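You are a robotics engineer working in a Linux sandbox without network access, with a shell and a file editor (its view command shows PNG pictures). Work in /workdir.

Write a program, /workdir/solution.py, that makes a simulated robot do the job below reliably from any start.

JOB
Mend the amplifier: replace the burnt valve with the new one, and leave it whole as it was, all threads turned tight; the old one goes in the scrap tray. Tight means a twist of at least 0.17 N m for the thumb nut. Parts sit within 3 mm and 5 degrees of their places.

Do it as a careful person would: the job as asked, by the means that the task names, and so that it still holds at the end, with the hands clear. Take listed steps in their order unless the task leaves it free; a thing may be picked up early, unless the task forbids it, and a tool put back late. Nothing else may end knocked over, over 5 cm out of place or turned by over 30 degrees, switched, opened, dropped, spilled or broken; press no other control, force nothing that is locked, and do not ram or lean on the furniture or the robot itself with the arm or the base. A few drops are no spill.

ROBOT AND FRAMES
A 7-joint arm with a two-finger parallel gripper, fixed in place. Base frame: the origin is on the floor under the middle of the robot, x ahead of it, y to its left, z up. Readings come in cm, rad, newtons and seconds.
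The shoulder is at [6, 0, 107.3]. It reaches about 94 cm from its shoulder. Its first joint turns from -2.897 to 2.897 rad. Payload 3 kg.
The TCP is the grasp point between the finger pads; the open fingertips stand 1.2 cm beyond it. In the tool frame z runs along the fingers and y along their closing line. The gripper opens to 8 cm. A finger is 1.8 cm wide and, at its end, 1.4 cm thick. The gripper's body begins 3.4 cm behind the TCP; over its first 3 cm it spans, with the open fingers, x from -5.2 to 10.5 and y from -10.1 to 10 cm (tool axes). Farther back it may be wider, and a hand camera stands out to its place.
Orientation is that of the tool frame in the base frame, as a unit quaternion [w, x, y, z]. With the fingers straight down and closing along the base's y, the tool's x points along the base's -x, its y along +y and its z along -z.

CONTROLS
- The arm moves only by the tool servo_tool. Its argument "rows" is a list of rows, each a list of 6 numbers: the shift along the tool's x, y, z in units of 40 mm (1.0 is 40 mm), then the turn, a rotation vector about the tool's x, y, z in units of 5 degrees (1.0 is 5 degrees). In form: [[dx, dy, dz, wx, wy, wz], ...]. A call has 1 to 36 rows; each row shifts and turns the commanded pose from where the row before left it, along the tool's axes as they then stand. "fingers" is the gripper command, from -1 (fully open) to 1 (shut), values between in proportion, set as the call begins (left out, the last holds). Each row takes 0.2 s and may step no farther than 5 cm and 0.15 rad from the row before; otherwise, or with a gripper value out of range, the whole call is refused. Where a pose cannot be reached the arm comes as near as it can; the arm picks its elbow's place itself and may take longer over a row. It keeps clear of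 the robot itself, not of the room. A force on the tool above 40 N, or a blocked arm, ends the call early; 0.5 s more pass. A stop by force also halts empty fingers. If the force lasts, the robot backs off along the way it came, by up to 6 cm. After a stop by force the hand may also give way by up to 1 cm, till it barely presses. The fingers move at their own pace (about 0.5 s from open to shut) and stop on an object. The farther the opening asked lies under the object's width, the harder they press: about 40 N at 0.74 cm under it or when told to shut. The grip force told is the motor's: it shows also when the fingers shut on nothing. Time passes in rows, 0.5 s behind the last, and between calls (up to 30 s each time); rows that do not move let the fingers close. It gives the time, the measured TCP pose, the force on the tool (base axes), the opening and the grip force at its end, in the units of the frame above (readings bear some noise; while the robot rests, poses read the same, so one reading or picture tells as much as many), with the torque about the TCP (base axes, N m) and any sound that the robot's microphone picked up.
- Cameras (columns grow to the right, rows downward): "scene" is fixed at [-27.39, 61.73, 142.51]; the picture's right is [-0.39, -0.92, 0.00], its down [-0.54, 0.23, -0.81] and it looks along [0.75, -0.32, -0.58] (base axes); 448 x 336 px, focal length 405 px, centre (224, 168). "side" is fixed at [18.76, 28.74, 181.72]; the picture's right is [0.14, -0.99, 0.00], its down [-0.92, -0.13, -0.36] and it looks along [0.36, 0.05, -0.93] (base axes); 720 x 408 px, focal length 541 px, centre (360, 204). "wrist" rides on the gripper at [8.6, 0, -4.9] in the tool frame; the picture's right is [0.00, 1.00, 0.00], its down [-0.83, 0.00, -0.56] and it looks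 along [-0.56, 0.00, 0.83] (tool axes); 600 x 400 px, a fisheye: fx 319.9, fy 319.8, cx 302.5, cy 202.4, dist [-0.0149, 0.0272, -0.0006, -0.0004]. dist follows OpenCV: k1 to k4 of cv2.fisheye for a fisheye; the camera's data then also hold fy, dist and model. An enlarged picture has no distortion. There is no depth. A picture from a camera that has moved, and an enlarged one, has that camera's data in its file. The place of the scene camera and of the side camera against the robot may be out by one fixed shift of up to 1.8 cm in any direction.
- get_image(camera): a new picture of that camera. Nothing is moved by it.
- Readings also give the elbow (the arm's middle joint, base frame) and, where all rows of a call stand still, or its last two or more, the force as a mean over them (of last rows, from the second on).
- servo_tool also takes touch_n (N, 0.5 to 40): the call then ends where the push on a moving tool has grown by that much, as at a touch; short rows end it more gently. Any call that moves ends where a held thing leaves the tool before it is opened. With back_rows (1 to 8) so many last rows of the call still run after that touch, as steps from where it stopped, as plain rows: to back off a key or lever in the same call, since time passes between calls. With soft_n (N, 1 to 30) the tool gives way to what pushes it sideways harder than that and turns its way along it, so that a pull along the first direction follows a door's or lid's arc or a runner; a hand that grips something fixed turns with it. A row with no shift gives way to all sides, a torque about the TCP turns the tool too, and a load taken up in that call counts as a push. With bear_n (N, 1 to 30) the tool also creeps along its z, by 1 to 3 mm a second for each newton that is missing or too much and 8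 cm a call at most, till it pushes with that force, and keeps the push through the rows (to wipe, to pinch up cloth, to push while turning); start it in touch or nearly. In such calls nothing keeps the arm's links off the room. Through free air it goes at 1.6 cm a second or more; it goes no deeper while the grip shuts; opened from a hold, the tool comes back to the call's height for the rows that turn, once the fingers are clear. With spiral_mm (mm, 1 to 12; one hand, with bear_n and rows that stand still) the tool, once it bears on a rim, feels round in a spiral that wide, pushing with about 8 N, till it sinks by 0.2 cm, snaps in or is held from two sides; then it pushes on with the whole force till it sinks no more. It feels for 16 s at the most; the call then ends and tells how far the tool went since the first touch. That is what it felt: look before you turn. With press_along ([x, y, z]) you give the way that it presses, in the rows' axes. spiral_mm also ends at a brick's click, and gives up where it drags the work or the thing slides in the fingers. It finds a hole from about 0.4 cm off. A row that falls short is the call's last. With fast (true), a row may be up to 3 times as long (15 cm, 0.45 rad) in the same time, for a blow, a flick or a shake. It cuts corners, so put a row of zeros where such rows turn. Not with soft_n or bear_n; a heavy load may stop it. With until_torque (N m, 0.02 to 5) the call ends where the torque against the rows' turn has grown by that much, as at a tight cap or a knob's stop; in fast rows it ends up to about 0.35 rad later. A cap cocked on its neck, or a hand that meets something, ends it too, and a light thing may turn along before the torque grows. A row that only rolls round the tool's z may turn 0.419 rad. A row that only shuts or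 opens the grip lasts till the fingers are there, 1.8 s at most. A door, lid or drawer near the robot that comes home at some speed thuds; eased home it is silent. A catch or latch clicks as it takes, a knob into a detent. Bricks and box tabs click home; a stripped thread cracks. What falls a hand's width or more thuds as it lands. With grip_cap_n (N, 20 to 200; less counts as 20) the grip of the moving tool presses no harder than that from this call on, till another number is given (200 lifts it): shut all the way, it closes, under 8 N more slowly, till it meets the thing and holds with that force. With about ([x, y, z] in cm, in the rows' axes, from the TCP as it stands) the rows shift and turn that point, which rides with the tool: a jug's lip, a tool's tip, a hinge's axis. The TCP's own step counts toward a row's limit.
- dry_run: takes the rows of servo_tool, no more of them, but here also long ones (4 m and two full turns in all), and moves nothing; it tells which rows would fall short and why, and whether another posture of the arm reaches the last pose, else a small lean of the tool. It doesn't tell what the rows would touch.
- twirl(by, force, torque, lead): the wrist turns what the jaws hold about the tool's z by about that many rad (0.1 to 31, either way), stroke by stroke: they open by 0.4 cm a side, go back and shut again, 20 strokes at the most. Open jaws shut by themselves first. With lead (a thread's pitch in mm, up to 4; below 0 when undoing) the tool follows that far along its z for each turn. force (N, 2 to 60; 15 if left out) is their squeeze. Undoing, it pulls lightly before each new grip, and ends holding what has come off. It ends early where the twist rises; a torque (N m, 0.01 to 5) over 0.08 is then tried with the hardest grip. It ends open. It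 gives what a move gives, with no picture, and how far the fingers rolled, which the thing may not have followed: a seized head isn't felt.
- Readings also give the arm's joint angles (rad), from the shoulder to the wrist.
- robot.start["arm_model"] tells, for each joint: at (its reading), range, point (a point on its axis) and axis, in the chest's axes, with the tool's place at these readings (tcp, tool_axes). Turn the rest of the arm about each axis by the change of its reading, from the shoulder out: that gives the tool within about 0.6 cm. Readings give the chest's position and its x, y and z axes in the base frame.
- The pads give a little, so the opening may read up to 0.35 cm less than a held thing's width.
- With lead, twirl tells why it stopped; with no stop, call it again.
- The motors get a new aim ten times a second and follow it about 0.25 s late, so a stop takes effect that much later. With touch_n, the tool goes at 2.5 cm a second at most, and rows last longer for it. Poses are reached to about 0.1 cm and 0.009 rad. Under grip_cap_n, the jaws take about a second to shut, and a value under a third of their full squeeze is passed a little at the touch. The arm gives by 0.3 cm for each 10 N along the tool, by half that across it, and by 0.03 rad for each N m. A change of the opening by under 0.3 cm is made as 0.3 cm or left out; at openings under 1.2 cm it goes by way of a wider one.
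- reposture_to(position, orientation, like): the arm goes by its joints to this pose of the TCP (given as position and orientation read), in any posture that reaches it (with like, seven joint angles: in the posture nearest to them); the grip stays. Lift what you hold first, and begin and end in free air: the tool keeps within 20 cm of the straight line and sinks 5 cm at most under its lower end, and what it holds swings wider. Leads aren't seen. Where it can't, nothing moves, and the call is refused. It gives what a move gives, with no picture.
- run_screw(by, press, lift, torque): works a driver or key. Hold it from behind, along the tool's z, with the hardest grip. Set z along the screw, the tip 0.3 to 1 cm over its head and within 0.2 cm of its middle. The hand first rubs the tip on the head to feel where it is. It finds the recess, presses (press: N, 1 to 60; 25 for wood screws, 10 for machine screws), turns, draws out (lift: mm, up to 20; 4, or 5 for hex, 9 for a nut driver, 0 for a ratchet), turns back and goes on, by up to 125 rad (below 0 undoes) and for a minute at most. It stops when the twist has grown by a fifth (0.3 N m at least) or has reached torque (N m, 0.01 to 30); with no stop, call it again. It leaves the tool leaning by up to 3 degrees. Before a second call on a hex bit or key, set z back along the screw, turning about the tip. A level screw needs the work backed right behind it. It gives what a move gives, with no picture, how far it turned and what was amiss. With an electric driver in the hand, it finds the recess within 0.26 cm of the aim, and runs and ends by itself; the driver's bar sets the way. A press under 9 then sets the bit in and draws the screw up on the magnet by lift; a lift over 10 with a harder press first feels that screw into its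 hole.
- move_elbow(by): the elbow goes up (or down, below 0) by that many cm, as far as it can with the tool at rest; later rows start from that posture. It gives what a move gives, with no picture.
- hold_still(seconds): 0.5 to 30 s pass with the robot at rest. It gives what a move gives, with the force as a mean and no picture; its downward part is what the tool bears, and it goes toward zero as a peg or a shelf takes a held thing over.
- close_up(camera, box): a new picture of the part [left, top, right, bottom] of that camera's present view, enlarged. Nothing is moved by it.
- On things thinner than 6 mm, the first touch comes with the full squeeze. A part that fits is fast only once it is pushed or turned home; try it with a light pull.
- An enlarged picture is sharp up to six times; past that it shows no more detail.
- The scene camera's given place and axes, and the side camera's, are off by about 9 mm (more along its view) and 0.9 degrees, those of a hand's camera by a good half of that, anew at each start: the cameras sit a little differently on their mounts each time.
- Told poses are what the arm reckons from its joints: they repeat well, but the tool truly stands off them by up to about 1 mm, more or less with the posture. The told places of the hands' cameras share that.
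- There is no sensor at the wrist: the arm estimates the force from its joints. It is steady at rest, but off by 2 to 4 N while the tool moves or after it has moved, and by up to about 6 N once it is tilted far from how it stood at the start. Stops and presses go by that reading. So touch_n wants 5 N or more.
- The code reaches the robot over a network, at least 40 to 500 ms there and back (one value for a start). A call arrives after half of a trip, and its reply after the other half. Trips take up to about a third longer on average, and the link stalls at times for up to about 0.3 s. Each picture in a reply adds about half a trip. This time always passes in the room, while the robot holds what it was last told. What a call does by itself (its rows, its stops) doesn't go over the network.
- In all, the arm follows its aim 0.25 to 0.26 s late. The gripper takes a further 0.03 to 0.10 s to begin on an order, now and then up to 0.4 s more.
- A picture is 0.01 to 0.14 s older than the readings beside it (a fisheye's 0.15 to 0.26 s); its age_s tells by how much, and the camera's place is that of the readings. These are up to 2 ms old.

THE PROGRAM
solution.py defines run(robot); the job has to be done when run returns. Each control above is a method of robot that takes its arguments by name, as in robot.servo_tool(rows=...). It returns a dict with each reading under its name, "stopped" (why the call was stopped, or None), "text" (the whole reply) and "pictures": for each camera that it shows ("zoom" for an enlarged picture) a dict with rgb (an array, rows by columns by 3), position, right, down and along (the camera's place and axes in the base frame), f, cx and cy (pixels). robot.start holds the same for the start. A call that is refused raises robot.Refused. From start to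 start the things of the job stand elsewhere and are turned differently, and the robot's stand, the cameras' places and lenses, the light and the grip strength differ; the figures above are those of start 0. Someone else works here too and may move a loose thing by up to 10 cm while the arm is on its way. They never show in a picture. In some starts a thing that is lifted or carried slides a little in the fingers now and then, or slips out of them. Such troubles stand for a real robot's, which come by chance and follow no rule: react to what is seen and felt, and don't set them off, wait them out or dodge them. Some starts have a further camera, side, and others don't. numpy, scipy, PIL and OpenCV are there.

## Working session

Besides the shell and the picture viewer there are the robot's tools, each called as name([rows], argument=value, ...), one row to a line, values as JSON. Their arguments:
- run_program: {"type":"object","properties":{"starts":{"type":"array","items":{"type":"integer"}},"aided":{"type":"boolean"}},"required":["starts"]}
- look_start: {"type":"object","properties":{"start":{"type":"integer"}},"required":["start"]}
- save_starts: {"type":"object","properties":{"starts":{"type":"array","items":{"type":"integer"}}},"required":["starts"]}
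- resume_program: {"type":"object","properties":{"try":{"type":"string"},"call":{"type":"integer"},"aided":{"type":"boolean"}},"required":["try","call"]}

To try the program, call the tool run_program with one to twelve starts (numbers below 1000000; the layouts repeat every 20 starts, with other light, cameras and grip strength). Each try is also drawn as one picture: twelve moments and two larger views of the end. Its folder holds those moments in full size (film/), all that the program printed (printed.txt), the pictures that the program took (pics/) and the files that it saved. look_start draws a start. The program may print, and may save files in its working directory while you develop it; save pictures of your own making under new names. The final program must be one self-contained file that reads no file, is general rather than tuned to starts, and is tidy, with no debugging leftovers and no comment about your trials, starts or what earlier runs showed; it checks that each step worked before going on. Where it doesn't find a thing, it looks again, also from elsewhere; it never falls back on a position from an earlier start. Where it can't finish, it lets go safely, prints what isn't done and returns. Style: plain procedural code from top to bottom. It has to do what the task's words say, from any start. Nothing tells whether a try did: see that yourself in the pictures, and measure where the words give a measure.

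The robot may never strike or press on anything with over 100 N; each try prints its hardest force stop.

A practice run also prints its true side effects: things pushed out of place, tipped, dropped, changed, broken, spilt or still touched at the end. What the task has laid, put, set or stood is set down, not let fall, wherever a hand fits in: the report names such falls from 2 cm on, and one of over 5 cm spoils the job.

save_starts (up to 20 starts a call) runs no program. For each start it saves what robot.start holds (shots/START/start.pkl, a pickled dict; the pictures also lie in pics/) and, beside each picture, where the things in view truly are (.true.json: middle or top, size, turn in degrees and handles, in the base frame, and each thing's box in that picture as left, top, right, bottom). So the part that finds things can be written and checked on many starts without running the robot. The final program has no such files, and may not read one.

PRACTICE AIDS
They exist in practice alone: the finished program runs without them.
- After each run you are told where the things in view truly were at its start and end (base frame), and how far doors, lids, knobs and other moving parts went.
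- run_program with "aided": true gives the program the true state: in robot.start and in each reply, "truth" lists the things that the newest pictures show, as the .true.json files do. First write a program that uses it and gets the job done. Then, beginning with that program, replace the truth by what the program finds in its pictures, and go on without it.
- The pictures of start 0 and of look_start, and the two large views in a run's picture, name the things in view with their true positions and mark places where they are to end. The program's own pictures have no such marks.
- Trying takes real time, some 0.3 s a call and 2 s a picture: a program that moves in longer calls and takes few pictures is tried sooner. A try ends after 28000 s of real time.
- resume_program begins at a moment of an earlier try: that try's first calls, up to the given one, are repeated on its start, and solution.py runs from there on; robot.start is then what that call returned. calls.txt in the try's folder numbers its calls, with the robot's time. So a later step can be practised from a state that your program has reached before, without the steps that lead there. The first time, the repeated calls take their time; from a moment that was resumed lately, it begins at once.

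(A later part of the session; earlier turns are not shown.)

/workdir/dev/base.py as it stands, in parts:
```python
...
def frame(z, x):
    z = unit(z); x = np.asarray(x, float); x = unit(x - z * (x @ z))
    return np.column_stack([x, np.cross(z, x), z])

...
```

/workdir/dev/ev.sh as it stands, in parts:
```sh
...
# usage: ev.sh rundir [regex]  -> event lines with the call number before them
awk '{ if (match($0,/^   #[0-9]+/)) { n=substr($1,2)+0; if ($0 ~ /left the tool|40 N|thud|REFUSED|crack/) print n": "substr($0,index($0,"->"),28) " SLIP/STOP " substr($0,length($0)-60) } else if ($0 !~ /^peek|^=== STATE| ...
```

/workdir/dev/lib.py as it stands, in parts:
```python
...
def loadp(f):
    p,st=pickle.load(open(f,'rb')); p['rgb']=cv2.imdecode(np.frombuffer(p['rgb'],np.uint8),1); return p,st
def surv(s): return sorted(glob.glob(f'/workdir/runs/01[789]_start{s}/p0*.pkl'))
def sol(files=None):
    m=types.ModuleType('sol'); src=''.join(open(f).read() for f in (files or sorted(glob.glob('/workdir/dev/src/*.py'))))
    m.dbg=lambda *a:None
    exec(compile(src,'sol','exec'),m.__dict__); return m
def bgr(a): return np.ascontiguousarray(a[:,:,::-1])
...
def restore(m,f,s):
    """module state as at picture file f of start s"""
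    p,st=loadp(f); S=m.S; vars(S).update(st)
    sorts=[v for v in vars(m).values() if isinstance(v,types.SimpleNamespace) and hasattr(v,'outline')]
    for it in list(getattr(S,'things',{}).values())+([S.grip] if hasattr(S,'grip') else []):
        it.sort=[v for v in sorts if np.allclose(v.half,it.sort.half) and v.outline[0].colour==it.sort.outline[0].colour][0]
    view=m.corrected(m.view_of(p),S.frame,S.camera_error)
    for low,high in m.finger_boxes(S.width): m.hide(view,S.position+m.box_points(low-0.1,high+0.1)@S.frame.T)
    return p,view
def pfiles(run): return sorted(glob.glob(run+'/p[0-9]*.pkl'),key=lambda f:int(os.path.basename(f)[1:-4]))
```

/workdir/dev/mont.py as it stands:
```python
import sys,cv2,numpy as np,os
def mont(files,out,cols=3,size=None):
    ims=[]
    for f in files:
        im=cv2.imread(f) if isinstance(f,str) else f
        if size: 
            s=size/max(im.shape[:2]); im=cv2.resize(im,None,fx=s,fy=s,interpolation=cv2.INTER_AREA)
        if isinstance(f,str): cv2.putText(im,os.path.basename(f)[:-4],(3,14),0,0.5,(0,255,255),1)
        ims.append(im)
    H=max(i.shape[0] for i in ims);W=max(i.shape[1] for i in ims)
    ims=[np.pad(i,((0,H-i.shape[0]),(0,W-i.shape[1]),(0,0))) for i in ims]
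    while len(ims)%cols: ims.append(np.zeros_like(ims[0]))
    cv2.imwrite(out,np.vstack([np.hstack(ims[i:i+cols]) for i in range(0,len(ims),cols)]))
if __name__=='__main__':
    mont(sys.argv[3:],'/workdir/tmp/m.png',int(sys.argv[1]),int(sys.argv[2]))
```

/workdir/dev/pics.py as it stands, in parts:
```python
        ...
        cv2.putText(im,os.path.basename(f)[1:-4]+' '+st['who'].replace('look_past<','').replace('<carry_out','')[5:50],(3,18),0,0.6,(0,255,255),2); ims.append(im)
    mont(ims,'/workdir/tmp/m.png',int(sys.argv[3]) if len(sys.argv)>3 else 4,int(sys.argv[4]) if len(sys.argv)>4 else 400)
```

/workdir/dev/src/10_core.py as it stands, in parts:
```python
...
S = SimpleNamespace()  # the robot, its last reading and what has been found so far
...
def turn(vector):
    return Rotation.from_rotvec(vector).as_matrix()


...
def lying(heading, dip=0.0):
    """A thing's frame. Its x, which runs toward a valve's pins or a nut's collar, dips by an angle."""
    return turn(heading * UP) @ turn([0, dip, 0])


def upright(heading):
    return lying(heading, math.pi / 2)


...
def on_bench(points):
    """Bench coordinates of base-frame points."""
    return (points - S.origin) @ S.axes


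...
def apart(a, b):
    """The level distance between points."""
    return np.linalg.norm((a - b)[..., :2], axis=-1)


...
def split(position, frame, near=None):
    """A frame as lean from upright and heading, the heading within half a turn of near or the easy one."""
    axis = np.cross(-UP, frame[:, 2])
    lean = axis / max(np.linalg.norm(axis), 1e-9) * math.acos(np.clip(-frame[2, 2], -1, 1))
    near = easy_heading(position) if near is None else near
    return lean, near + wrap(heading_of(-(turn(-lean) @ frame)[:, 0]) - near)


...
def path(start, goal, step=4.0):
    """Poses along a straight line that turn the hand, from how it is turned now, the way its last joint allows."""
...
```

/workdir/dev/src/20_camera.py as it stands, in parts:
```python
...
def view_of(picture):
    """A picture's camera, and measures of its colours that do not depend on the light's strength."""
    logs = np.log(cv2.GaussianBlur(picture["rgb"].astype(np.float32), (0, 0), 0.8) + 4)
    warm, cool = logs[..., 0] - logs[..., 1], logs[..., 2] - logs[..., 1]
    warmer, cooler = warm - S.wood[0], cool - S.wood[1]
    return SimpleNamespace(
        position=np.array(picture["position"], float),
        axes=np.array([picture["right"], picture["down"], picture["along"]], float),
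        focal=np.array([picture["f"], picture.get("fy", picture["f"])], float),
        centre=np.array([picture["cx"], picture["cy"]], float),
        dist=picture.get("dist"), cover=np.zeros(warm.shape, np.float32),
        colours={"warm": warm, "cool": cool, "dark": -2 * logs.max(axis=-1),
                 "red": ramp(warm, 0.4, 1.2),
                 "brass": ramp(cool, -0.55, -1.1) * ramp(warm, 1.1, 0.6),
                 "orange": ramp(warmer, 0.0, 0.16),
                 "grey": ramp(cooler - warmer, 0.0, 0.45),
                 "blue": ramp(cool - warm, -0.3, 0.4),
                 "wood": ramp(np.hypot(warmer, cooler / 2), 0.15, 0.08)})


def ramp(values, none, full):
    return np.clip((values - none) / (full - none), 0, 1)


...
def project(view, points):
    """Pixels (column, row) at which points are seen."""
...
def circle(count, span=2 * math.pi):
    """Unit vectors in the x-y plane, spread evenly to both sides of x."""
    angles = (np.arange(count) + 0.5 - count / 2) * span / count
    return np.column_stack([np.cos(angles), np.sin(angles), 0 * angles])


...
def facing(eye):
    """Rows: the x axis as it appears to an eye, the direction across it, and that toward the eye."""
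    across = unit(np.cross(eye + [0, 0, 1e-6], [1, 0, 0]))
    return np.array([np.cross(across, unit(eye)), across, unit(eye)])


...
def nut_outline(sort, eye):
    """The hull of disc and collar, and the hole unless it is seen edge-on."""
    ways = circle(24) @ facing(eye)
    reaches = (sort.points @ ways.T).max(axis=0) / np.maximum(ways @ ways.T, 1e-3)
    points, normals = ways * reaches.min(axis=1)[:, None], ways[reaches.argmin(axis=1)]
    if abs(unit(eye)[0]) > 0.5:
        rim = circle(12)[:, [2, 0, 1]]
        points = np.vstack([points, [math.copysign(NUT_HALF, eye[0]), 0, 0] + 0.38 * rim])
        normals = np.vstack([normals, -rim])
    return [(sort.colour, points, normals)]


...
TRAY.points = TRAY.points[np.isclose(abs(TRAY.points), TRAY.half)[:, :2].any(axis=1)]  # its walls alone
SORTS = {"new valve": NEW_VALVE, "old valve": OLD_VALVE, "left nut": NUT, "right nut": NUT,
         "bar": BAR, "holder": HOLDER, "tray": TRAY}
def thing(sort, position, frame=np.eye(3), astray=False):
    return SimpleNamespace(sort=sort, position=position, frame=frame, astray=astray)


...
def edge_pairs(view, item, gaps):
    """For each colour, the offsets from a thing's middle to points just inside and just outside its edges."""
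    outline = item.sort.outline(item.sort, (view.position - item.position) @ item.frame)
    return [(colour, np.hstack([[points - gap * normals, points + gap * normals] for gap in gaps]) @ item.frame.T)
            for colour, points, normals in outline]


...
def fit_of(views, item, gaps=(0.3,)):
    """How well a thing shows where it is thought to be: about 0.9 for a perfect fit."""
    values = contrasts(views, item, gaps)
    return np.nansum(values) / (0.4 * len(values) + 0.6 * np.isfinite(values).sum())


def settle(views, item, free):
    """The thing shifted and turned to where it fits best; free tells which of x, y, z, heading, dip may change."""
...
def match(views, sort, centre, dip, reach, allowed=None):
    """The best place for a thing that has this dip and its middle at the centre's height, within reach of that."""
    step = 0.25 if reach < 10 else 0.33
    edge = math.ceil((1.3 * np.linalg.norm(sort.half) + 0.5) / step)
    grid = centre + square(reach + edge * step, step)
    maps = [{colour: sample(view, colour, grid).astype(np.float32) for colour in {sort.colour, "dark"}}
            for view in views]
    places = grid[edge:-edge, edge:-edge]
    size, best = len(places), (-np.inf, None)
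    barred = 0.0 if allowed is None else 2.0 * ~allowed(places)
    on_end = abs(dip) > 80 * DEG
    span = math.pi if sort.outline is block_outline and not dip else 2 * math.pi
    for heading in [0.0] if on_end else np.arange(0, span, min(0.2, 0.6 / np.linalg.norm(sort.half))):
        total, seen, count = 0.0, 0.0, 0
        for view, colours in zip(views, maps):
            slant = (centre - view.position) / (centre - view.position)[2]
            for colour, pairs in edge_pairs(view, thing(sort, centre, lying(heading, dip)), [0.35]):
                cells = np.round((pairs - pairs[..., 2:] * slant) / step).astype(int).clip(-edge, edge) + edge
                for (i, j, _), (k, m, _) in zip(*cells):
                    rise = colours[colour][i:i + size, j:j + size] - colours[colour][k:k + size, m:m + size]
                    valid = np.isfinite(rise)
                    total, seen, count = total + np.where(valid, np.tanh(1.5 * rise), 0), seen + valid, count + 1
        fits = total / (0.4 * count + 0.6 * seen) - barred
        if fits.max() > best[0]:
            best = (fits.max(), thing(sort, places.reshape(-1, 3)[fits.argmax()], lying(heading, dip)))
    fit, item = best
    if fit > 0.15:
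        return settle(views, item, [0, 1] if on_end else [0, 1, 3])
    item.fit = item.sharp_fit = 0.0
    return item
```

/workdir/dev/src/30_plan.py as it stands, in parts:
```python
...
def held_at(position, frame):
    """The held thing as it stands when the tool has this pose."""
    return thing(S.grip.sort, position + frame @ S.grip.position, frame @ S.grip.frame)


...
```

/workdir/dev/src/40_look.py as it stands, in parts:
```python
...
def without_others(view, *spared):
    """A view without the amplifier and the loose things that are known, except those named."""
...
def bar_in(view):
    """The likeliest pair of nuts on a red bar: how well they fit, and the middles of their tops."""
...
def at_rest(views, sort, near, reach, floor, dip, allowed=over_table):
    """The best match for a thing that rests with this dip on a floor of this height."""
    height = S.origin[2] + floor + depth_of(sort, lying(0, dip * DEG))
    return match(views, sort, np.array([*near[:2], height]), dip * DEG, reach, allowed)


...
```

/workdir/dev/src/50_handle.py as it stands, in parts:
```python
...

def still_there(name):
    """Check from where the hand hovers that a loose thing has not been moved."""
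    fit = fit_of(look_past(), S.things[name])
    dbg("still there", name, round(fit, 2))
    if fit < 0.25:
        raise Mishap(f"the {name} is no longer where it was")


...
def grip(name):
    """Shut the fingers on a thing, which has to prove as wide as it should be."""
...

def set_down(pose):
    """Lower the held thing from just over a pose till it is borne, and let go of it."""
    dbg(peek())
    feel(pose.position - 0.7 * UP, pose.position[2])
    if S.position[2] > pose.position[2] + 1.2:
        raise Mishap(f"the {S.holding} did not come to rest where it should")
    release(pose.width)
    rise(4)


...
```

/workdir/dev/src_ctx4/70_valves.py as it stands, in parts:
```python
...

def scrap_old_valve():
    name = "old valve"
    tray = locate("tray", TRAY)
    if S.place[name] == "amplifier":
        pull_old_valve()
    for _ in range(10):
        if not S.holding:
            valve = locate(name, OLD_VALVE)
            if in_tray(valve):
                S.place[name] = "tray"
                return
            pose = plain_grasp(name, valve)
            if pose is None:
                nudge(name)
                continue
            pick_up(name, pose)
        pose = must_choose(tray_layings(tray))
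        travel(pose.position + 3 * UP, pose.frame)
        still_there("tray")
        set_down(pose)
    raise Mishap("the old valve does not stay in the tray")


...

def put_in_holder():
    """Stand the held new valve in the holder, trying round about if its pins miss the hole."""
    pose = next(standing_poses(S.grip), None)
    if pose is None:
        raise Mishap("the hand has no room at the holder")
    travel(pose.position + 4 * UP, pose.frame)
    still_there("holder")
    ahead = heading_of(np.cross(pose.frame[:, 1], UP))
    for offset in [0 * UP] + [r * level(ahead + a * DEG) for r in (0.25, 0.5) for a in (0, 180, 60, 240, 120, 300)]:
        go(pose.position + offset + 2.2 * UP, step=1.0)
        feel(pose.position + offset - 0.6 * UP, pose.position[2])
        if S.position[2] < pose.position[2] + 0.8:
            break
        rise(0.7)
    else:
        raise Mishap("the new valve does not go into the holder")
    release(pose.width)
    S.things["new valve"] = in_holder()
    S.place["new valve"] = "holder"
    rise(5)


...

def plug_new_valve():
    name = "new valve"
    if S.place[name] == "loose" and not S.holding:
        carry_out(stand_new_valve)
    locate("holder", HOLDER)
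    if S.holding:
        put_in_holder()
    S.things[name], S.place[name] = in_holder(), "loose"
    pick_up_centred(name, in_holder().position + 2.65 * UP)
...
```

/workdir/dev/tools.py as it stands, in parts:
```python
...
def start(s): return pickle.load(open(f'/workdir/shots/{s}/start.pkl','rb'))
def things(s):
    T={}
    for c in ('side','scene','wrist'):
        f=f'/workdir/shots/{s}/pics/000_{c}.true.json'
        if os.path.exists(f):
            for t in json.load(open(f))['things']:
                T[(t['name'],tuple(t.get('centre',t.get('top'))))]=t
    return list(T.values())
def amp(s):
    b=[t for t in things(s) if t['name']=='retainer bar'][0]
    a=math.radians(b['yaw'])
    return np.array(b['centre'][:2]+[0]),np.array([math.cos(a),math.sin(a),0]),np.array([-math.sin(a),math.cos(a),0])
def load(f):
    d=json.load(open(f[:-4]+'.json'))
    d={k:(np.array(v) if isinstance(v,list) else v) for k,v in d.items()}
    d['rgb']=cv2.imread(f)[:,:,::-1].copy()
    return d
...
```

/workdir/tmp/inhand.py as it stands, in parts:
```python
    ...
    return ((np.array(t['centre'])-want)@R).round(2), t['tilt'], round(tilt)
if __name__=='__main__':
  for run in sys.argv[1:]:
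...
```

```bash
cd /workdir && python3 - <<'E'
p='dev/lib.py'; s=open(p).read()
a=s.index('    sorts=[v for v'); b=s.index('    view=m.corrected')
s=s[:a]+'''    for name,it in list(getattr(S,'things',{}).items())+([(S.holding,S.grip)] if S.holding else []):
        old=not hasattr(it.sort,'lies'); it.sort=m.SORTS.get(name,m.NEW_VALVE)
        if old:
            it.astray=False
            if it.sort is m.NUT: it.frame=it.frame@m.upright(0)
    if not hasattr(S,'clutter') and hasattr(S,'fixtures'):
        S.clutter=m.cKDTree(S.fixtures[m.on_bench(S.fixtures)[:,0]<-45][:,:2])
'''+s[b:]
s=s.replace("    m.dbg=lambda *a:None\n","    m.dbg=lambda *a:None; m.truth=lambda *a:''\n")
s+='''
KEYS={'bar':'retainer bar','old valve':'burnt valve','new valve':'valve','holder':'valve holder','tray':'scrap tray'}
def nearest(st,name,pos):
    c=[t for t in st.get('truth',[]) if t['name']==KEYS.get(name,'thumb nut')]
    return min(c,key=lambda t:np.linalg.norm(np.array(t.get('centre',t.get('top')))-pos)) if c else None
'''
open(p,'w').write(s)
E
cat > tmp/r1.py <<'E'
import sys; sys.path.insert(0,'/workdir/dev')
from lib import *
m=sol(sorted(glob.glob('/workdir/dev/src/[1-4]*.py'))); S=m.S; S.wood=(0.25,-0.45)
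out=[]
for s in range(40):
    try: st=tools.start(s)
    except: continue
    o,u,v=tools.amp(s); row=[]
    for c,p in st['pictures'].items():
        fit,nuts=m.bar_in(m.view_of(p))
        row.append('%s%.2f%s'%(c[1],fit,'' if nuts is None or m.apart(nuts.mean(0),o)<6 else '!'))
    out.append('%d:'%s+','.join(row))
print(' '.join(out))
out=[]
for run in sorted(glob.glob('/workdir/runs/03[01]_start*')):
    p,view=restore(m,pfiles(run)[0],0); out.append(round(float(m.bar_in(view)[0]),2))
print(out)
E
time python3 tmp/r1.py
```

```text
0:c0.64,r0.09!,i0.53 1:c0.58,r0.63,i0.00 2:c0.24,r0.58,i0.51 3:c0.42,r0.54,i0.66 4:c0.71,r0.63,i0.02! 5:c0.37,r0.67,i0.60 6:c0.56,r0.61,i0.44 7:c0.46,r0.61,i0.54 8:c0.66,r0.03!,i0.03! 9:c0.41,r0.61,i0.00 10:c0.59,r0.13!,i0.65 11:c0.16,r0.54,i0.48 12:c0.59,r0.13!,i0.08! 13:c0.46,r0.63,i0.08! 14:c0.36,r0.67,i0.52 15:c0.53,r0.09!,i0.60 16:c0.62,r0.63,i0.04 17:c0.52,r0.64,i0.54 18:c0.51,r0.60,i0.55 19:c0.49,r0.11!,i0.55 20:c0.51,r0.13!,i0.60 21:c0.58,r0.69,i0.47 22:c0.48,r0.66,i0.01! 23:c0.16!,r0.47,i0.61 24:c0.48,r0.56,i0.57 25:c0.49,r0.06!,i0.62 26:c0.33,r0.37,i0.43 27:c0.39,r0.62,i0.56 28:c0.62,r0.61,i0.16! 29:c0.49,r0.09!,i0.45 30:c0.36,r0.05!,i0.30 31:c0.11!,r0.71,i0.56 32:c0.05!,r0.66,i0.54 33:c0.49,r0.70,i0.42 34:c0.37,r0.81,i0.03 35:c0.58,r0.67,i0.06! 36:c0.53,r0.87,i0.59 37:c0.55,r0.64,i0.58 38:c0.63,r0.21,i0.49 39:c0.46,r0.09!,i0.00
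[0.68, 0.73, 0.68, 0.66, 0.7, 0.71, 0.64, 0.71, 0.65, 0.64, 0.69, 0.7, 0.68, 0.7, 0.67, 0.69, 0.65, 0.67, 0.69, 0.67, 0.64, 0.71, 0.71, 0.7]
real	0m9.851s
user	0m9.553s
sys	0m0.419s
```

```bash
cd /workdir && cat > tmp/r2.py <<'E'
import sys,time; sys.path.insert(0,'/workdir/dev')
from lib import *
m=sol(sorted(glob.glob('/workdir/dev/src/[1-4]*.py'))); S=m.S
res={}
for run in sorted(glob.glob('/workdir/runs/031_start*')):
    log=open(run+'/log.txt').read().split('\n')
    for i,l in enumerate(log):
        g=re.match(r'locate (.*?) \[',l)
        if not g: continue
        name=g.group(1); n=int(re.match(r'\s+#(\d+)',log[i-1]).group(1))
        f='%s/p%03d.pkl'%(run,n); st=loadp(f)[1]; p,view=restore(m,f,0)
        if name not in S.things: continue
        view=m.without_others(view,name); t0=time.time()
        it=m.at_rest([view],m.SORTS[name],S.things[name].position,7,0,90 if 'nut' in name else 0)
        t=nearest(st,name,it.position)
        if t is None: continue
        e=m.apart(np.array(t.get('centre',t.get('top'))),it.position)
        res.setdefault(name[-5:] if 'nut' not in name else 'nut',[]).append('%s:%.2f/%.2f(%s)%s'%(run.split('start')[1],it.fit,it.sharp_fit,l.split()[-1],'' if e<0.2 else ' e%.1f'%e)) if 'valve' not in name else res.setdefault(name,[]).append('%s:%.2f/%.2f(%s)%s'%(run.split('start')[1],it.fit,it.sharp_fit,l.split()[-1],'' if e<0.2 else ' e%.1f'%e))
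for k,v in res.items(): print(k,' '.join(v[:40]).replace('0.','.'))
E
time python3 tmp/r2.py
```

```text
older 1:.85/.82(.85) 1:.75/.73(.75) 10:.86/.87(.87) 10:.77/.77(.74) 10:.73/.73(.63) 11:.73/.73(.81) 11:.73/.71(.73) 11:.77/.75(.77) 11:.73/.71(.73) 11:.76/.74(.76) 12:.74/.71(.76) 12:.59/.57(.53) e.2 12:.55/.48(.54) 12:.57/.56(.55) e.2 12:.48/.44(.44) 12:.70/.63(.61) e.2 12:.59/.57(.55) e.2 12:.76/.72(.66) 12:.58/.58(.54) e.2 12:.82/.77(.71) 12:.59/.56(.54) e.2 13:.81/.79(.81) 13:.82/.80(.82) 13:.73/.71(.73) 15:.82/.81(.82) 15:.72/.69(.72) 16:.87/.85(.87) 16:.65/.64(.62) 17:.86/.84(.86) 17:.69/.65(.68) 19:.89/.87(.88) 19:.69/.71(.66) 2:.83/.82(.84) 2:.39/.37(.36) 2:.38/.35(.4) 2:.35/.31(.36) e.2 2:.00/.00(.35) e8.2 2:.61/.57(.63) 2:.42/.39(.42) 2:.56/.55(.53) e.2
new valve 1:.82/.73(.82) 1:.86/.79(.86) 10:.81/.76(.81) 10:.88/.81(.89) 10:.83/.77(.84) 10:.77/.66(.76) e.4 10:.87/.81(.88) 11:.78/.69(.82) 11:.73/.66(.75) 11:.82/.73(.82) 11:.75/.66(.75) 11:.81/.72(.81) 11:.75/.66(.76) 12:.79/.70(.82) e.2 12:.81/.72(.81) 13:.78/.69(.78) 13:.76/.67(.75) 13:.73/.67(.76) 13:.74/.65(.7) 13:.79/.70(.82) 13:.81/.74(.82) 13:.86/.80(.87) 15:.86/.77(.83) 16:.78/.70(.78) 16:.76/.67(.77) e.2 16:.72/.65(.73) 16:.79/.69(.78) 17:.85/.76(.85) 17:.78/.69(.78) 19:.78/.71(.78) 19:.78/.70(.78) 2:.75/.67(.75) 2:.85/.76(.84) 3:.77/.68(.78) 3:.80/.70(.8) 8:.77/.71(.77) 8:.84/.76(.85) 8:.81/.72(.81)
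tray 1:.91/.86(.91) 10:.90/.88(.91) e.2 12:.91/.86(.91) 13:.90/.82(.9) 15:.91/.85(.91) 16:.91/.85(.91) 17:.90/.82(.9) 19:.90/.82(.9) 2:.90/.80(.9) 3:.91/.87(.91) 8:.90/.80(.9)
old valve 1:.81/.72(.95) e.9 10:.83/.74(.94) e.9 12:.99/.98(.99) 13:.81/.68(.82) e6.1 13:.66/.66(.78) e6.7 13:.87/.80(.8) e1.4 13:.97/.96(.99) 13:.98/.98(.99) 15:.79/.72(.88) e1.0 16:.91/.92(.75) 17:.98/.98(.98) 19:.82/.74(.95) e.8 2:.88/.91(.97) 3:.97/.95(.84) 8:.91/.94(.96)
bar 1:.90/.86(.91) 10:.87/.81(.88) 13:.88/.82(.88) 15:.72/.68(.71) 16:.90/.86(.91) e.2 17:.90/.84(.9) 17:.88/.79(.9) 17:.90/.85(.9) 17:.90/.84(.9) 17:.90/.85(.9) 19:.82/.76(.82) 3:.91/.86(.91) 8:.85/.77(.86)
nut 1:.90/.73(.9) 1:.90/.74(.9) 10:.89/.80(.89) 10:.91/.84(.91) 13:.58/.41(.54) 13:.00/.00(.49) e.9 13:.00/.00(.53) e1.0 13:.00/.00(.61) e1.0 13:.73/.61(.48) 13:.00/.00(.06) e.7 13:.60/.54(.11) e.6 13:.00/.00(.87) e1.0 13:.00/.00(.73) e1.0 13:.00/.00(.15) e28.4 13:.00/.00(.1) e32.7 13:.00/.00(.46) e24.8 13:.00/.00(.67) e3.4 15:.90/.78(.9) 15:.91/.78(.91) 16:.72/.50(.72) 16:.90/.72(.9) 19:.91/.80(.91) 19:.91/.78(.91) 19:.87/.80(.86) 19:.90/.76(.91) 19:.91/.73(.91) 19:.90/.76(.91) 19:.91/.73(.91) 3:.91/.80(.91) 3:.84/.73(.82) e.2 3:.88/.76(.9) 3:.91/.80(.9) 3:.91/.82(.91) 8:.67/.50(.66) 8:.90/.73(.91)
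real	0m11.761s
user	0m11.713s
sys	0m0.184s
```

```bash
cd /workdir && cat > tmp/r3.py <<'E'
import sys,time; sys.path.insert(0,'/workdir/dev')
from lib import *
m=sol(sorted(glob.glob('/workdir/dev/src/[1-4]*.py'))); S=m.S
def crop(p,view,it,half=70,sc=3):
    im=bgr(p['rgb']); c=m.project(view,it.position)
    M=np.array([[sc,0,sc*(half-c[0])],[0,sc,sc*(half-c[1])]])
    im=cv2.warpAffine(im,M,(2*half*sc,2*half*sc))
    for col,pairs in m.edge_pairs(view,it,[0.0]):
        for q in m.project(view,it.position+pairs[0]): cv2.circle(im,tuple(((q-c+half)*sc).astype(int)),2,(0,255,0),-1)
    return im
if __name__=='__main__':
  ims=[]
  for s,key,k in ((1,'old valve',1),(10,'old valve',1),(15,'old valve',1),(13,'old valve',1),(13,'left nut',1),(13,'right nut',2),(16,'left nut',1),(8,'left nut',1)):
    run='/workdir/runs/031_start%d'%s; log=open(run+'/log.txt').read().split('\n')
    for i in [i for i,l in enumerate(log) if l.startswith('locate '+key)][:k]:
        n=int(re.match(r'\s+#(\d+)',log[i-1]).group(1)); f='%s/p%03d.pkl'%(run,n); st=loadp(f)[1]; p,view=restore(m,f,0)
        it=m.at_rest([view],m.SORTS[key],S.things[key].position,7,0,90 if 'nut' in key else 0)
        ims.append(crop(p,view,it,*((100,2) if 'valve' in key else (50,4))))
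        if 'nut' in key:
            q=m.project(view,it.position+0.8*m.circle(6)+0.6*m.UP).astype(int); print(s,[tuple(p['rgb'][y,x]) for x,y in q][:6].__repr__().replace('np.uint8',''), np.round(S.wood,2))
  mont(ims,'/workdir/tmp/m.png',5,300)
E
python3 tmp/r3.py
```

```text
13 [((245), (195), (63)), ((253), (211), (81)), ((253), (226), (105)), ((254), (243), (132)), ((250), (231), (113)), ((250), (206), (75))] [ 0.24 -0.47]
13 [((64), (45), (21)), ((56), (40), (19)), ((43), (30), (12)), ((53), (37), (17)), ((60), (43), (19)), ((60), (42), (20))] [ 0.24 -0.47]
13 [((80), (59), (34)), ((76), (57), (31)), ((58), (42), (22)), ((44), (30), (14)), ((53), (38), (18)), ((72), (54), (30))] [ 0.24 -0.47]
16 [((254), (205), (76)), ((255), (209), (82)), ((255), (217), (90)), ((255), (218), (91)), ((254), (216), (90)), ((255), (217), (90))] [ 0.27 -0.41]
8 [((234), (169), (48)), ((252), (201), (57)), ((252), (246), (98)), ((255), (255), (132)), ((254), (254), (128)), ((255), (224), (72))] [ 0.24 -0.49]
```

View /workdir/tmp/m.png

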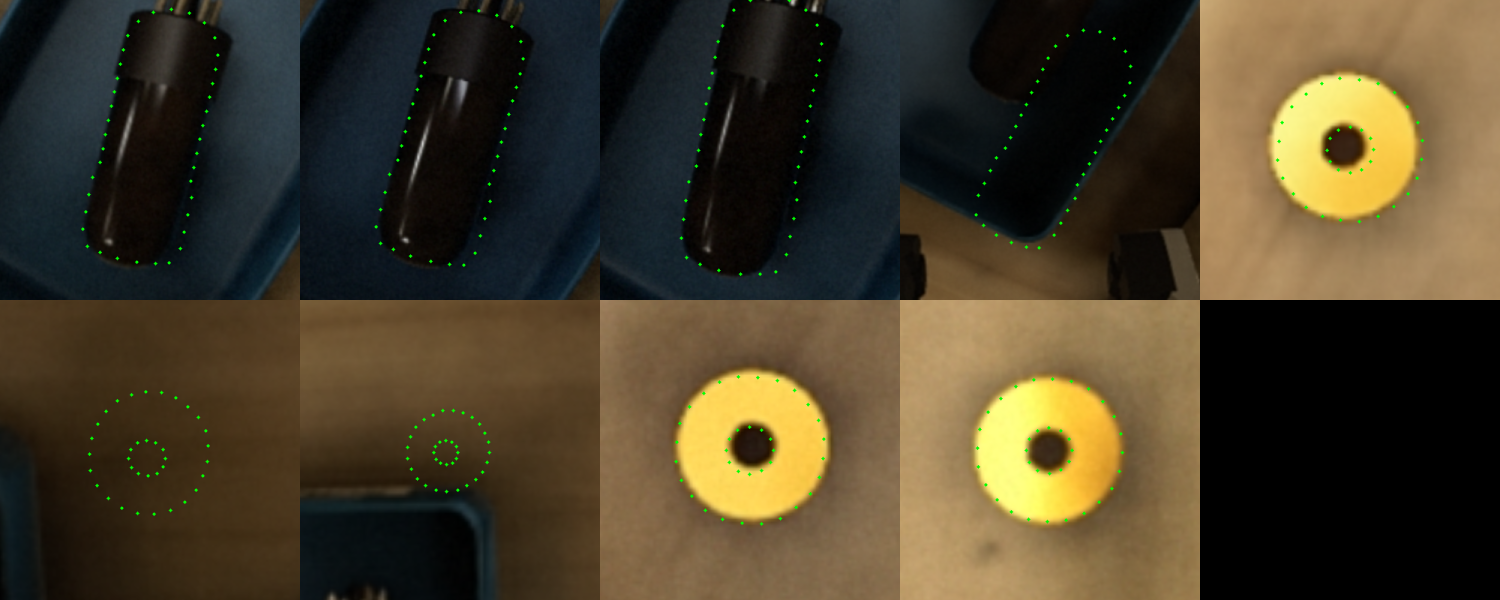

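```bash
cd /workdir && python3 - <<'E'
p='dev/src/20_camera.py'; s=open(p).read()
s=s.replace('''    logs = np.log(cv2.GaussianBlur(picture["rgb"].astype(np.float32), (0, 0), 0.8) + 4)
''','''    rgb = cv2.GaussianBlur(picture["rgb"].astype(np.float32), (0, 0), 0.8)
    logs = np.log(rgb + 4)
''')
s=s.replace('''    return SimpleNamespace(
        position=np.array(picture["position"], float),''','''    blue, glint = ramp(cool - warm, -0.3, 0.4), ramp(rgb[..., 1] - rgb[..., 2], 70, 110)
    return SimpleNamespace(
        position=np.array(picture["position"], float),''')
s=s.replace('''colours={"warm": warm, "cool": cool, "dark": -2 * logs.max(axis=-1),''','''colours={"warm": warm, "cool": cool, "blue": blue,
                 "dark": -2 * logs.max(axis=-1) - 1.5 * ramp(cool - warm, 0.3, 0.9),''')
s=s.replace('''"brass": ramp(cool, -0.55, -1.1) * ramp(warm, 1.1, 0.6),''','''"brass": np.maximum(ramp(cool, -0.55, -1.1), glint) * ramp(warm, 1.1, 0.6),''')
s=s.replace('''                 "blue": ramp(cool - warm, -0.3, 0.4),\n''','')
s=s.replace('''    size, best = len(places), (-np.inf, None)
''','''    size, found = len(places), []
''')
a=s.index("        if fits.max() > best[0]:")
s=s[:a]+'''        found.append(thing(sort, places.reshape(-1, 3)[fits.argmax()], lying(heading, dip)))
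        found[-1].fit = found[-1].sharp_fit = fits.max()
    found.sort(key=lambda item: -item.fit)
    if found[0].fit < 0.15:
        return found[0]
    turned_round = [item for item in found if span > 4 and item.frame[:, 1] @ found[0].frame[:, 1] < 0]
    return max((settle(views, item, [0, 1] if on_end else [0, 1, 3]) for item in found[:1] + turned_round[:1]),
               key=lambda item: item.sharp_fit)
'''
open(p,'w').write(s)
E
time python3 tmp/r2.py | grep -v "^older\|^tray\|^bar"; python3 tmp/r1.py | tail -1
cat > tmp/r4.py <<'E'
import sys,time; sys.path.insert(0,'/workdir/dev')
from lib import *
m=sol(sorted(glob.glob('/workdir/dev/src/[1-4]*.py'))); S=m.S
out=[]
for run in sorted(glob.glob('/workdir/runs/031_start*')):
    log=open(run+'/log.txt').read().split('\n'); last=None
    for i,l in enumerate(log):
        g=re.match(r'(locate|still there) (\w+ nut)',l)
        if not g: continue
        name=g.group(2); n=int(re.match(r'\s+#(\d+)',log[i-1]).group(1))
        f='%s/p%03d.pkl'%(run,n); st=loadp(f)[1]; p,view=restore(m,f,0); view=m.without_others(view,name)
        if g.group(1)=='locate': last=view; continue
        its=[m.at_rest([last,view],m.NUT,S.things[name].position,7,0,d) for d in (90,-90,0)]
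        t=nearest(st,name,its[0].position)
        out.append('%s t%d %s'%(run.split('start')[1],t['tilt'],' '.join('%.2f'%it.sharp_fit for it in its)))
print(' | '.join(out).replace('0.','.'))
E
python3 tmp/r4.py
```

```text
new valve 1:.82/.73(.82) 1:.86/.79(.86) 10:.81/.76(.81) 10:.88/.81(.89) 10:.83/.77(.84) 10:.77/.66(.76) e.4 10:.87/.81(.88) 11:.78/.69(.82) 11:.73/.66(.75) 11:.82/.73(.82) 11:.75/.66(.75) 11:.81/.72(.81) 11:.75/.66(.76) 12:.79/.70(.82) e.2 12:.81/.72(.81) 13:.78/.69(.78) 13:.76/.67(.75) 13:.73/.67(.76) 13:.74/.65(.7) 13:.79/.70(.82) 13:.81/.74(.82) 13:.86/.80(.87) 15:.86/.77(.83) 16:.78/.70(.78) 16:.76/.67(.77) e.2 16:.72/.65(.73) 16:.79/.69(.78) 17:.85/.76(.85) 17:.78/.69(.78) 19:.78/.71(.78) 19:.78/.70(.78) 2:.75/.67(.75) 2:.85/.76(.84) 3:.77/.68(.78) 3:.80/.70(.8) 8:.77/.71(.77) 8:.84/.76(.85) 8:.81/.72(.81)
old valve 1:.98/.98(.95) 10:.99/.99(.94) e.2 12:.99/.99(.99) 13:.78/.71(.82) e2.6 13:.70/.69(.78) e5.9 13:.84/.80(.8) e1.3 13:.98/.96(.99) 13:.98/.99(.99) 15:.89/.88(.88) 16:.95/.95(.75) 17:.99/.99(.98) 19:.94/.96(.95) 2:.89/.92(.97) 3:.99/.97(.84) 8:.93/.96(.96)
nut 1:.91/.75(.9) 1:.91/.74(.9) 10:.89/.80(.89) 10:.91/.84(.91) 13:.90/.77(.54) 13:.09/.09(.49) e.5 13:.00/.00(.53) e1.0 13:.00/.00(.61) e1.0 13:.75/.66(.48) 13:.16/.14(.06) e.4 13:.60/.54(.11) e.6 13:.00/.00(.87) e1.0 13:.00/.00(.73) e1.0 13:.10/.10(.15) e28.4 13:.06/.06(.1) e32.7 13:.01/.01(.46) e24.8 13:.00/.00(.67) e3.4 15:.90/.78(.9) 15:.91/.78(.91) 16:.91/.77(.72) 16:.90/.74(.9) 19:.91/.80(.91) 19:.91/.78(.91) 19:.87/.80(.86) 19:.90/.76(.91) 19:.91/.73(.91) 19:.91/.77(.91) 19:.91/.73(.91) 3:.91/.80(.91) 3:.83/.72(.82) e.2 3:.88/.76(.9) 3:.91/.80(.9) 3:.91/.82(.91) 8:.91/.78(.66) 8:.91/.73(.91)
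[0.68, 0.73, 0.68, 0.66, 0.7, 0.71, 0.64, 0.71, 0.65, 0.64, 0.69, 0.7, 0.68, 0.7, 0.67, 0.69, 0.65, 0.67, 0.69, 0.67, 0.64, 0.71, 0.71, 0.7]
1 t0 .77 .73 .58 | 1 t0 .76 .72 .56 | 10 t0 .82 .75 .58 | 10 t0 .82 .74 .57 | 13 t0 .12 .14 .18 | 13 t0 .76 .67 .58 | 15 t0 .78 .74 .55 | 15 t0 .78 .69 .53 | 16 t0 .80 .76 .54 | 16 t0 .76 .69 .57 | 19 t0 .79 .73 .50 | 19 t0 .39 .39 .29 | 3 t0 .80 .75 .54 | 3 t180 .60 .72 .39 | 3 t180 .67 .78 .43 | 3 t0 .79 .70 .54 | 8 t0 .78 .74 .57 | 8 t0 .72 .67 .55
real	0m13.800s
user	0m13.844s
sys	0m0.156s
```

```bash
cd /workdir && python3 - <<'E'
p='dev/src/20_camera.py'; s=open(p).read()
s=s.replace('''    ways = circle(24) @ facing(eye)
    reaches = (sort.points @ ways.T).max(axis=0) / np.maximum(ways @ ways.T, 1e-3)
''','''    ways, nearness = circle(24) @ facing(eye), 1 / (1 - sort.points @ eye / (eye @ eye))
    reaches = (nearness * (ways @ sort.points.T)).max(axis=1) / np.maximum(ways @ ways.T, 1e-3)
''')
open(p,'w').write(s)
E
python3 tmp/r4.py
cat > tmp/r5.py <<'E'
import sys,time; sys.path.insert(0,'/workdir/dev')
from lib import *
sys.path.insert(0,'/workdir/tmp')
import r3
m=r3.m; S=m.S; ims=[]; out=[]
for run in sorted(glob.glob('/workdir/runs/031_start*')):
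    log=open(run+'/log.txt').read().split('\n')
    for i,l in enumerate(log):
        if not l.startswith('locate tray'): continue
        n=int(re.match(r'\s+#(\d+)',log[i-1]).group(1)); f='%s/p%03d.pkl'%(run,n); p,view=restore(m,f,0); view=m.without_others(view)
        it=m.at_rest([view],m.OLD_VALVE,S.things['tray'].position,12,0,0)
        out.append('%s %.2f'%(run.split('start')[1],it.fit))
        if it.fit>0.5:
            q=m.project(view,it.position).astype(int); out[-1]+=str(p['rgb'][q[1]-3:q[1]+3,q[0]-3:q[0]+3].mean((0,1)).round())
            ims.append(r3.crop(p,view,it,100,2))
print(out); mont(ims,'/workdir/tmp/m.png',5,300)
E
python3 tmp/r5.py
```

```text
1 t0 .79 .70 .57 | 1 t0 .79 .68 .57 | 10 t0 .81 .73 .54 | 10 t0 .84 .72 .57 | 13 t0 .12 .14 .17 | 13 t0 .75 .65 .59 | 15 t0 .80 .72 .50 | 15 t0 .81 .66 .54 | 16 t0 .80 .73 .55 | 16 t0 .77 .65 .54 | 19 t0 .80 .72 .56 | 19 t0 .40 .39 .27 | 3 t0 .81 .72 .50 | 3 t180 .59 .72 .37 | 3 t180 .68 .78 .43 | 3 t0 .81 .69 .50 | 8 t0 .78 .71 .58 | 8 t0 .75 .66 .54
['1 0.61[17. 28. 34.]', '10 0.74[ 7. 13. 18.]', '12 0.63[16. 24. 31.]', '13 0.66[12. 17. 19.]', '15 0.68[12. 19. 23.]', '16 0.64[14. 21. 25.]', '17 0.65[14. 20. 24.]', '19 0.65[13. 18. 21.]', '2 0.68[15. 21. 26.]', '3 0.63[ 8. 14. 18.]', '8 0.71[21. 31. 34.]']
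```

```bash
cd /workdir && python3 - <<'E'
p='dev/src/20_camera.py'; s=open(p).read()
s=s.replace('''    blue, glint = ramp(cool - warm, -0.3, 0.4), ramp(rgb[..., 1] - rgb[..., 2], 70, 110)
''','''    light, glint = logs.max(axis=-1), ramp(rgb[..., 1] - rgb[..., 2], 70, 110)
''')
s=s.replace('''"cool": cool, "blue": blue,
                 "dark": -2 * logs.max(axis=-1) - 1.5 * ramp(cool - warm, 0.3, 0.9),''','''"cool": cool,
                 "dark": 2 * (np.percentile(light, 70) - light) * ramp(cool - warm, 0.4, -0.05),''')
s=s.replace('''                 "wood": ramp(''','''                 "blue": ramp(cool - warm, -0.3, 0.4),
                 "wood": ramp(''')
open(p,'w').write(s)
E
python3 tmp/r5.py;  python3 tmp/r2.py | grep "valve" | cut -c1-600
cat > tmp/r6.py <<'E'
import sys,time; sys.path.insert(0,'/workdir/dev')
from lib import *
sys.path.insert(0,'/workdir/tmp')
import r3
m=r3.m; S=m.S; ims=[]; out=[]
for run in sorted(glob.glob('/workdir/runs/031_start*')):
    seen=set()
    for f in pfiles(run):
        st=pickle.load(open(f,'rb'))[1]
        if 'valve' not in (st.get('holding') or ''): continue
        who=[w for w in st['who'].split('<') if w not in ('look','look_past','peek','still_there')][:2]
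        if who[0] not in ('put_in_holder','scrap_old_valve','plug_new_valve','set_down') or who[1]=='scrap_old_valve' : continue
        p,view=restore(m,f,0); it=m.held_at(S.position,S.frame); t=nearest(st,S.holding,it.position)
        def piv(a,dx=0,dz=0):
            R=m.turn([0,a,0]); return m.thing(it.sort,S.position+S.frame@(R@S.grip.position+[dx,0,dz]),S.frame@R@S.grip.frame)
        angs=np.arange(-70,71,2); fits=[m.fit_of([view],piv(a*m.DEG),(0.3,0.12)) for a in angs]
        b=piv(angs[np.argmax(fits)]*m.DEG); tilt=lambda it:math.degrees(math.acos(-it.frame[2,0]))
        key=who[0][:6]
        line='%s %s f%.2f a%d f%.2f t%d/%d/%d'%(run.split('start')[1],key,fits[35],angs[np.argmax(fits)],max(fits),tilt(it),tilt(b),t['tilt'])
        if line.split(' f')[0] not in seen or abs(tilt(it)-t['tilt'])>4: out.append(line)
        seen.add(line.split(' f')[0])
        if (run.endswith('t2') or run.endswith('t11')) and len(ims)<10: ims.append(r3.crop(p,view,b,190,1))
print(' | '.join(out).replace('0.','.')); mont(ims,'/workdir/tmp/m.png',5,300)
E
python3 tmp/r6.py
```

```text
['1 0.54[57. 43. 22.]', '10 0.43', '12 0.60[20. 13.  6.]', '13 0.58[42. 31. 15.]', '15 0.55[35. 26. 11.]', '16 0.57[43. 30. 15.]', '17 0.46', '19 0.49', '2 0.63[34. 23. 11.]', '3 0.59[52. 39. 20.]', '8 0.58[44. 32. 15.]']
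new valve 1:.82/.73(.82) 1:.86/.79(.86) 10:.81/.76(.81) 10:.88/.81(.89) 10:.83/.77(.84) 10:.77/.66(.76) e.4 10:.87/.81(.88) 11:.78/.69(.82) 11:.73/.66(.75) 11:.82/.73(.82) 11:.75/.66(.75) 11:.81/.72(.81) 11:.75/.66(.76) 12:.79/.70(.82) e.2 12:.81/.72(.81) 13:.78/.69(.78) 13:.76/.67(.75) 13:.73/.67(.76) 13:.74/.65(.7) 13:.79/.70(.82) 13:.81/.74(.82) 13:.86/.80(.87) 15:.86/.77(.83) 16:.78/.70(.78) 16:.76/.67(.77) e.2 16:.72/.65(.73) 16:.79/.69(.78) 17:.85/.76(.85) 17:.78/.69(.78) 19:.78/.71(.78) 19:.78/.70(.78) 2:.75/.67(.75) 2:.85/.76(.84) 3:.77/.68(.78) 3:.80/.70(.8) 8:.77/.71(.77) 8:.84/.76(.
old valve 1:1.00/.98(.95) 10:1.00/.92(.94) e.2 12:.97/.87(.99) 13:.99/.98(.82) 13:.62/.56(.78) e8.3 13:.90/.88(.8) e.8 13:.99/.99(.99) 13:.99/.99(.99) 15:.99/.93(.88) 16:.99/.92(.75) 17:.99/.97(.98) 19:1.00/1.00(.95) 2:.96/.95(.97) 3:.99/.85(.84) 8:.99/.99(.96)
1 set_do f.41 a2 f.42 t90/92/92 | 1 put_in f.34 a-12 f.54 t0/12/1 | 1 scrap_ f.81 a-2 f.83 t67/65/68 | 1 plug_n f.56 a0 f.56 t0/0/0 | 10 set_do f.54 a0 f.54 t89/89/92 | 10 put_in f.52 a-8 f.63 t0/7/1 | 10 scrap_ f.84 a-2 f.85 t68/66/69 | 10 plug_n f.55 a0 f.55 t0/0/0 | 11 set_do f.47 a-4 f.54 t89/93/92 | 11 put_in f.14 a2 f.19 t0/1/1 | 11 put_in f.12 a32 f.19 t0/32/31 | 12 set_do f.13 a14 f.40 t90/76/92 | 12 put_in f.49 a-4 f.54 t0/3/1 | 12 scrap_ f.81 a-2 f.83 t68/66/68 | 13 set_do f.48 a0 f.48 t90/90/93 | 13 put_in f.54 a-10 f.60 t0/9/1 | 13 scrap_ f.84 a-4 f.88 t62/58/63 | 13 plug_n f.57 a0 f.57 t0/0/0 | 15 put_in f.48 a-6 f.60 t0/6/1 | 15 scrap_ f.70 a-4 f.73 t73/69/75 | 15 plug_n f.44 a-2 f.50 t0/1/1 | 16 set_do f.53 a0 f.53 t90/90/91 | 16 put_in f.48 a-8 f.50 t0/8/0 | 16 scrap_ f.72 a0 f.72 t68/68/69 | 16 plug_n f.47 a0 f.47 t0/0/0 | 17 set_do f.51 a-4 f.56 t89/85/92 | 17 put_in f.48 a-8 f.55 t0/7/1 | 17 scrap_ f.80 a-4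 f.81 t74/70/75 | 17 plug_n f.58 a-2 f.60 t0/2/0 | 19 set_do f.12 a12 f.16 t89/77/92 | 19 put_in f.50 a-4 f.61 t0/3/1 | 19 scrap_ f.70 a-4 f.75 t80/76/81 | 19 plug_n f.48 a0 f.48 t0/0/0 | 2 set_do f.50 a0 f.50 t89/89/92 | 2 put_in f.09 a-32 f.44 t0/31/42 | 2 scrap_ f.72 a-6 f.74 t74/68/74 | 3 set_do f.37 a4 f.39 t90/94/92 | 3 put_in f.34 a-8 f.55 t0/7/1 | 3 scrap_ f.75 a-4 f.82 t74/70/75 | 3 plug_n f.53 a-2 f.56 t0/2/0 | 8 set_do f.46 a-2 f.48 t90/92/91 | 8 put_in f.52 a-6 f.61 t0/6/1 | 8 scrap_ f.74 a-2 f.75 t73/71/74 | 8 plug_n f.54 a0 f.54 t0/0/0
```

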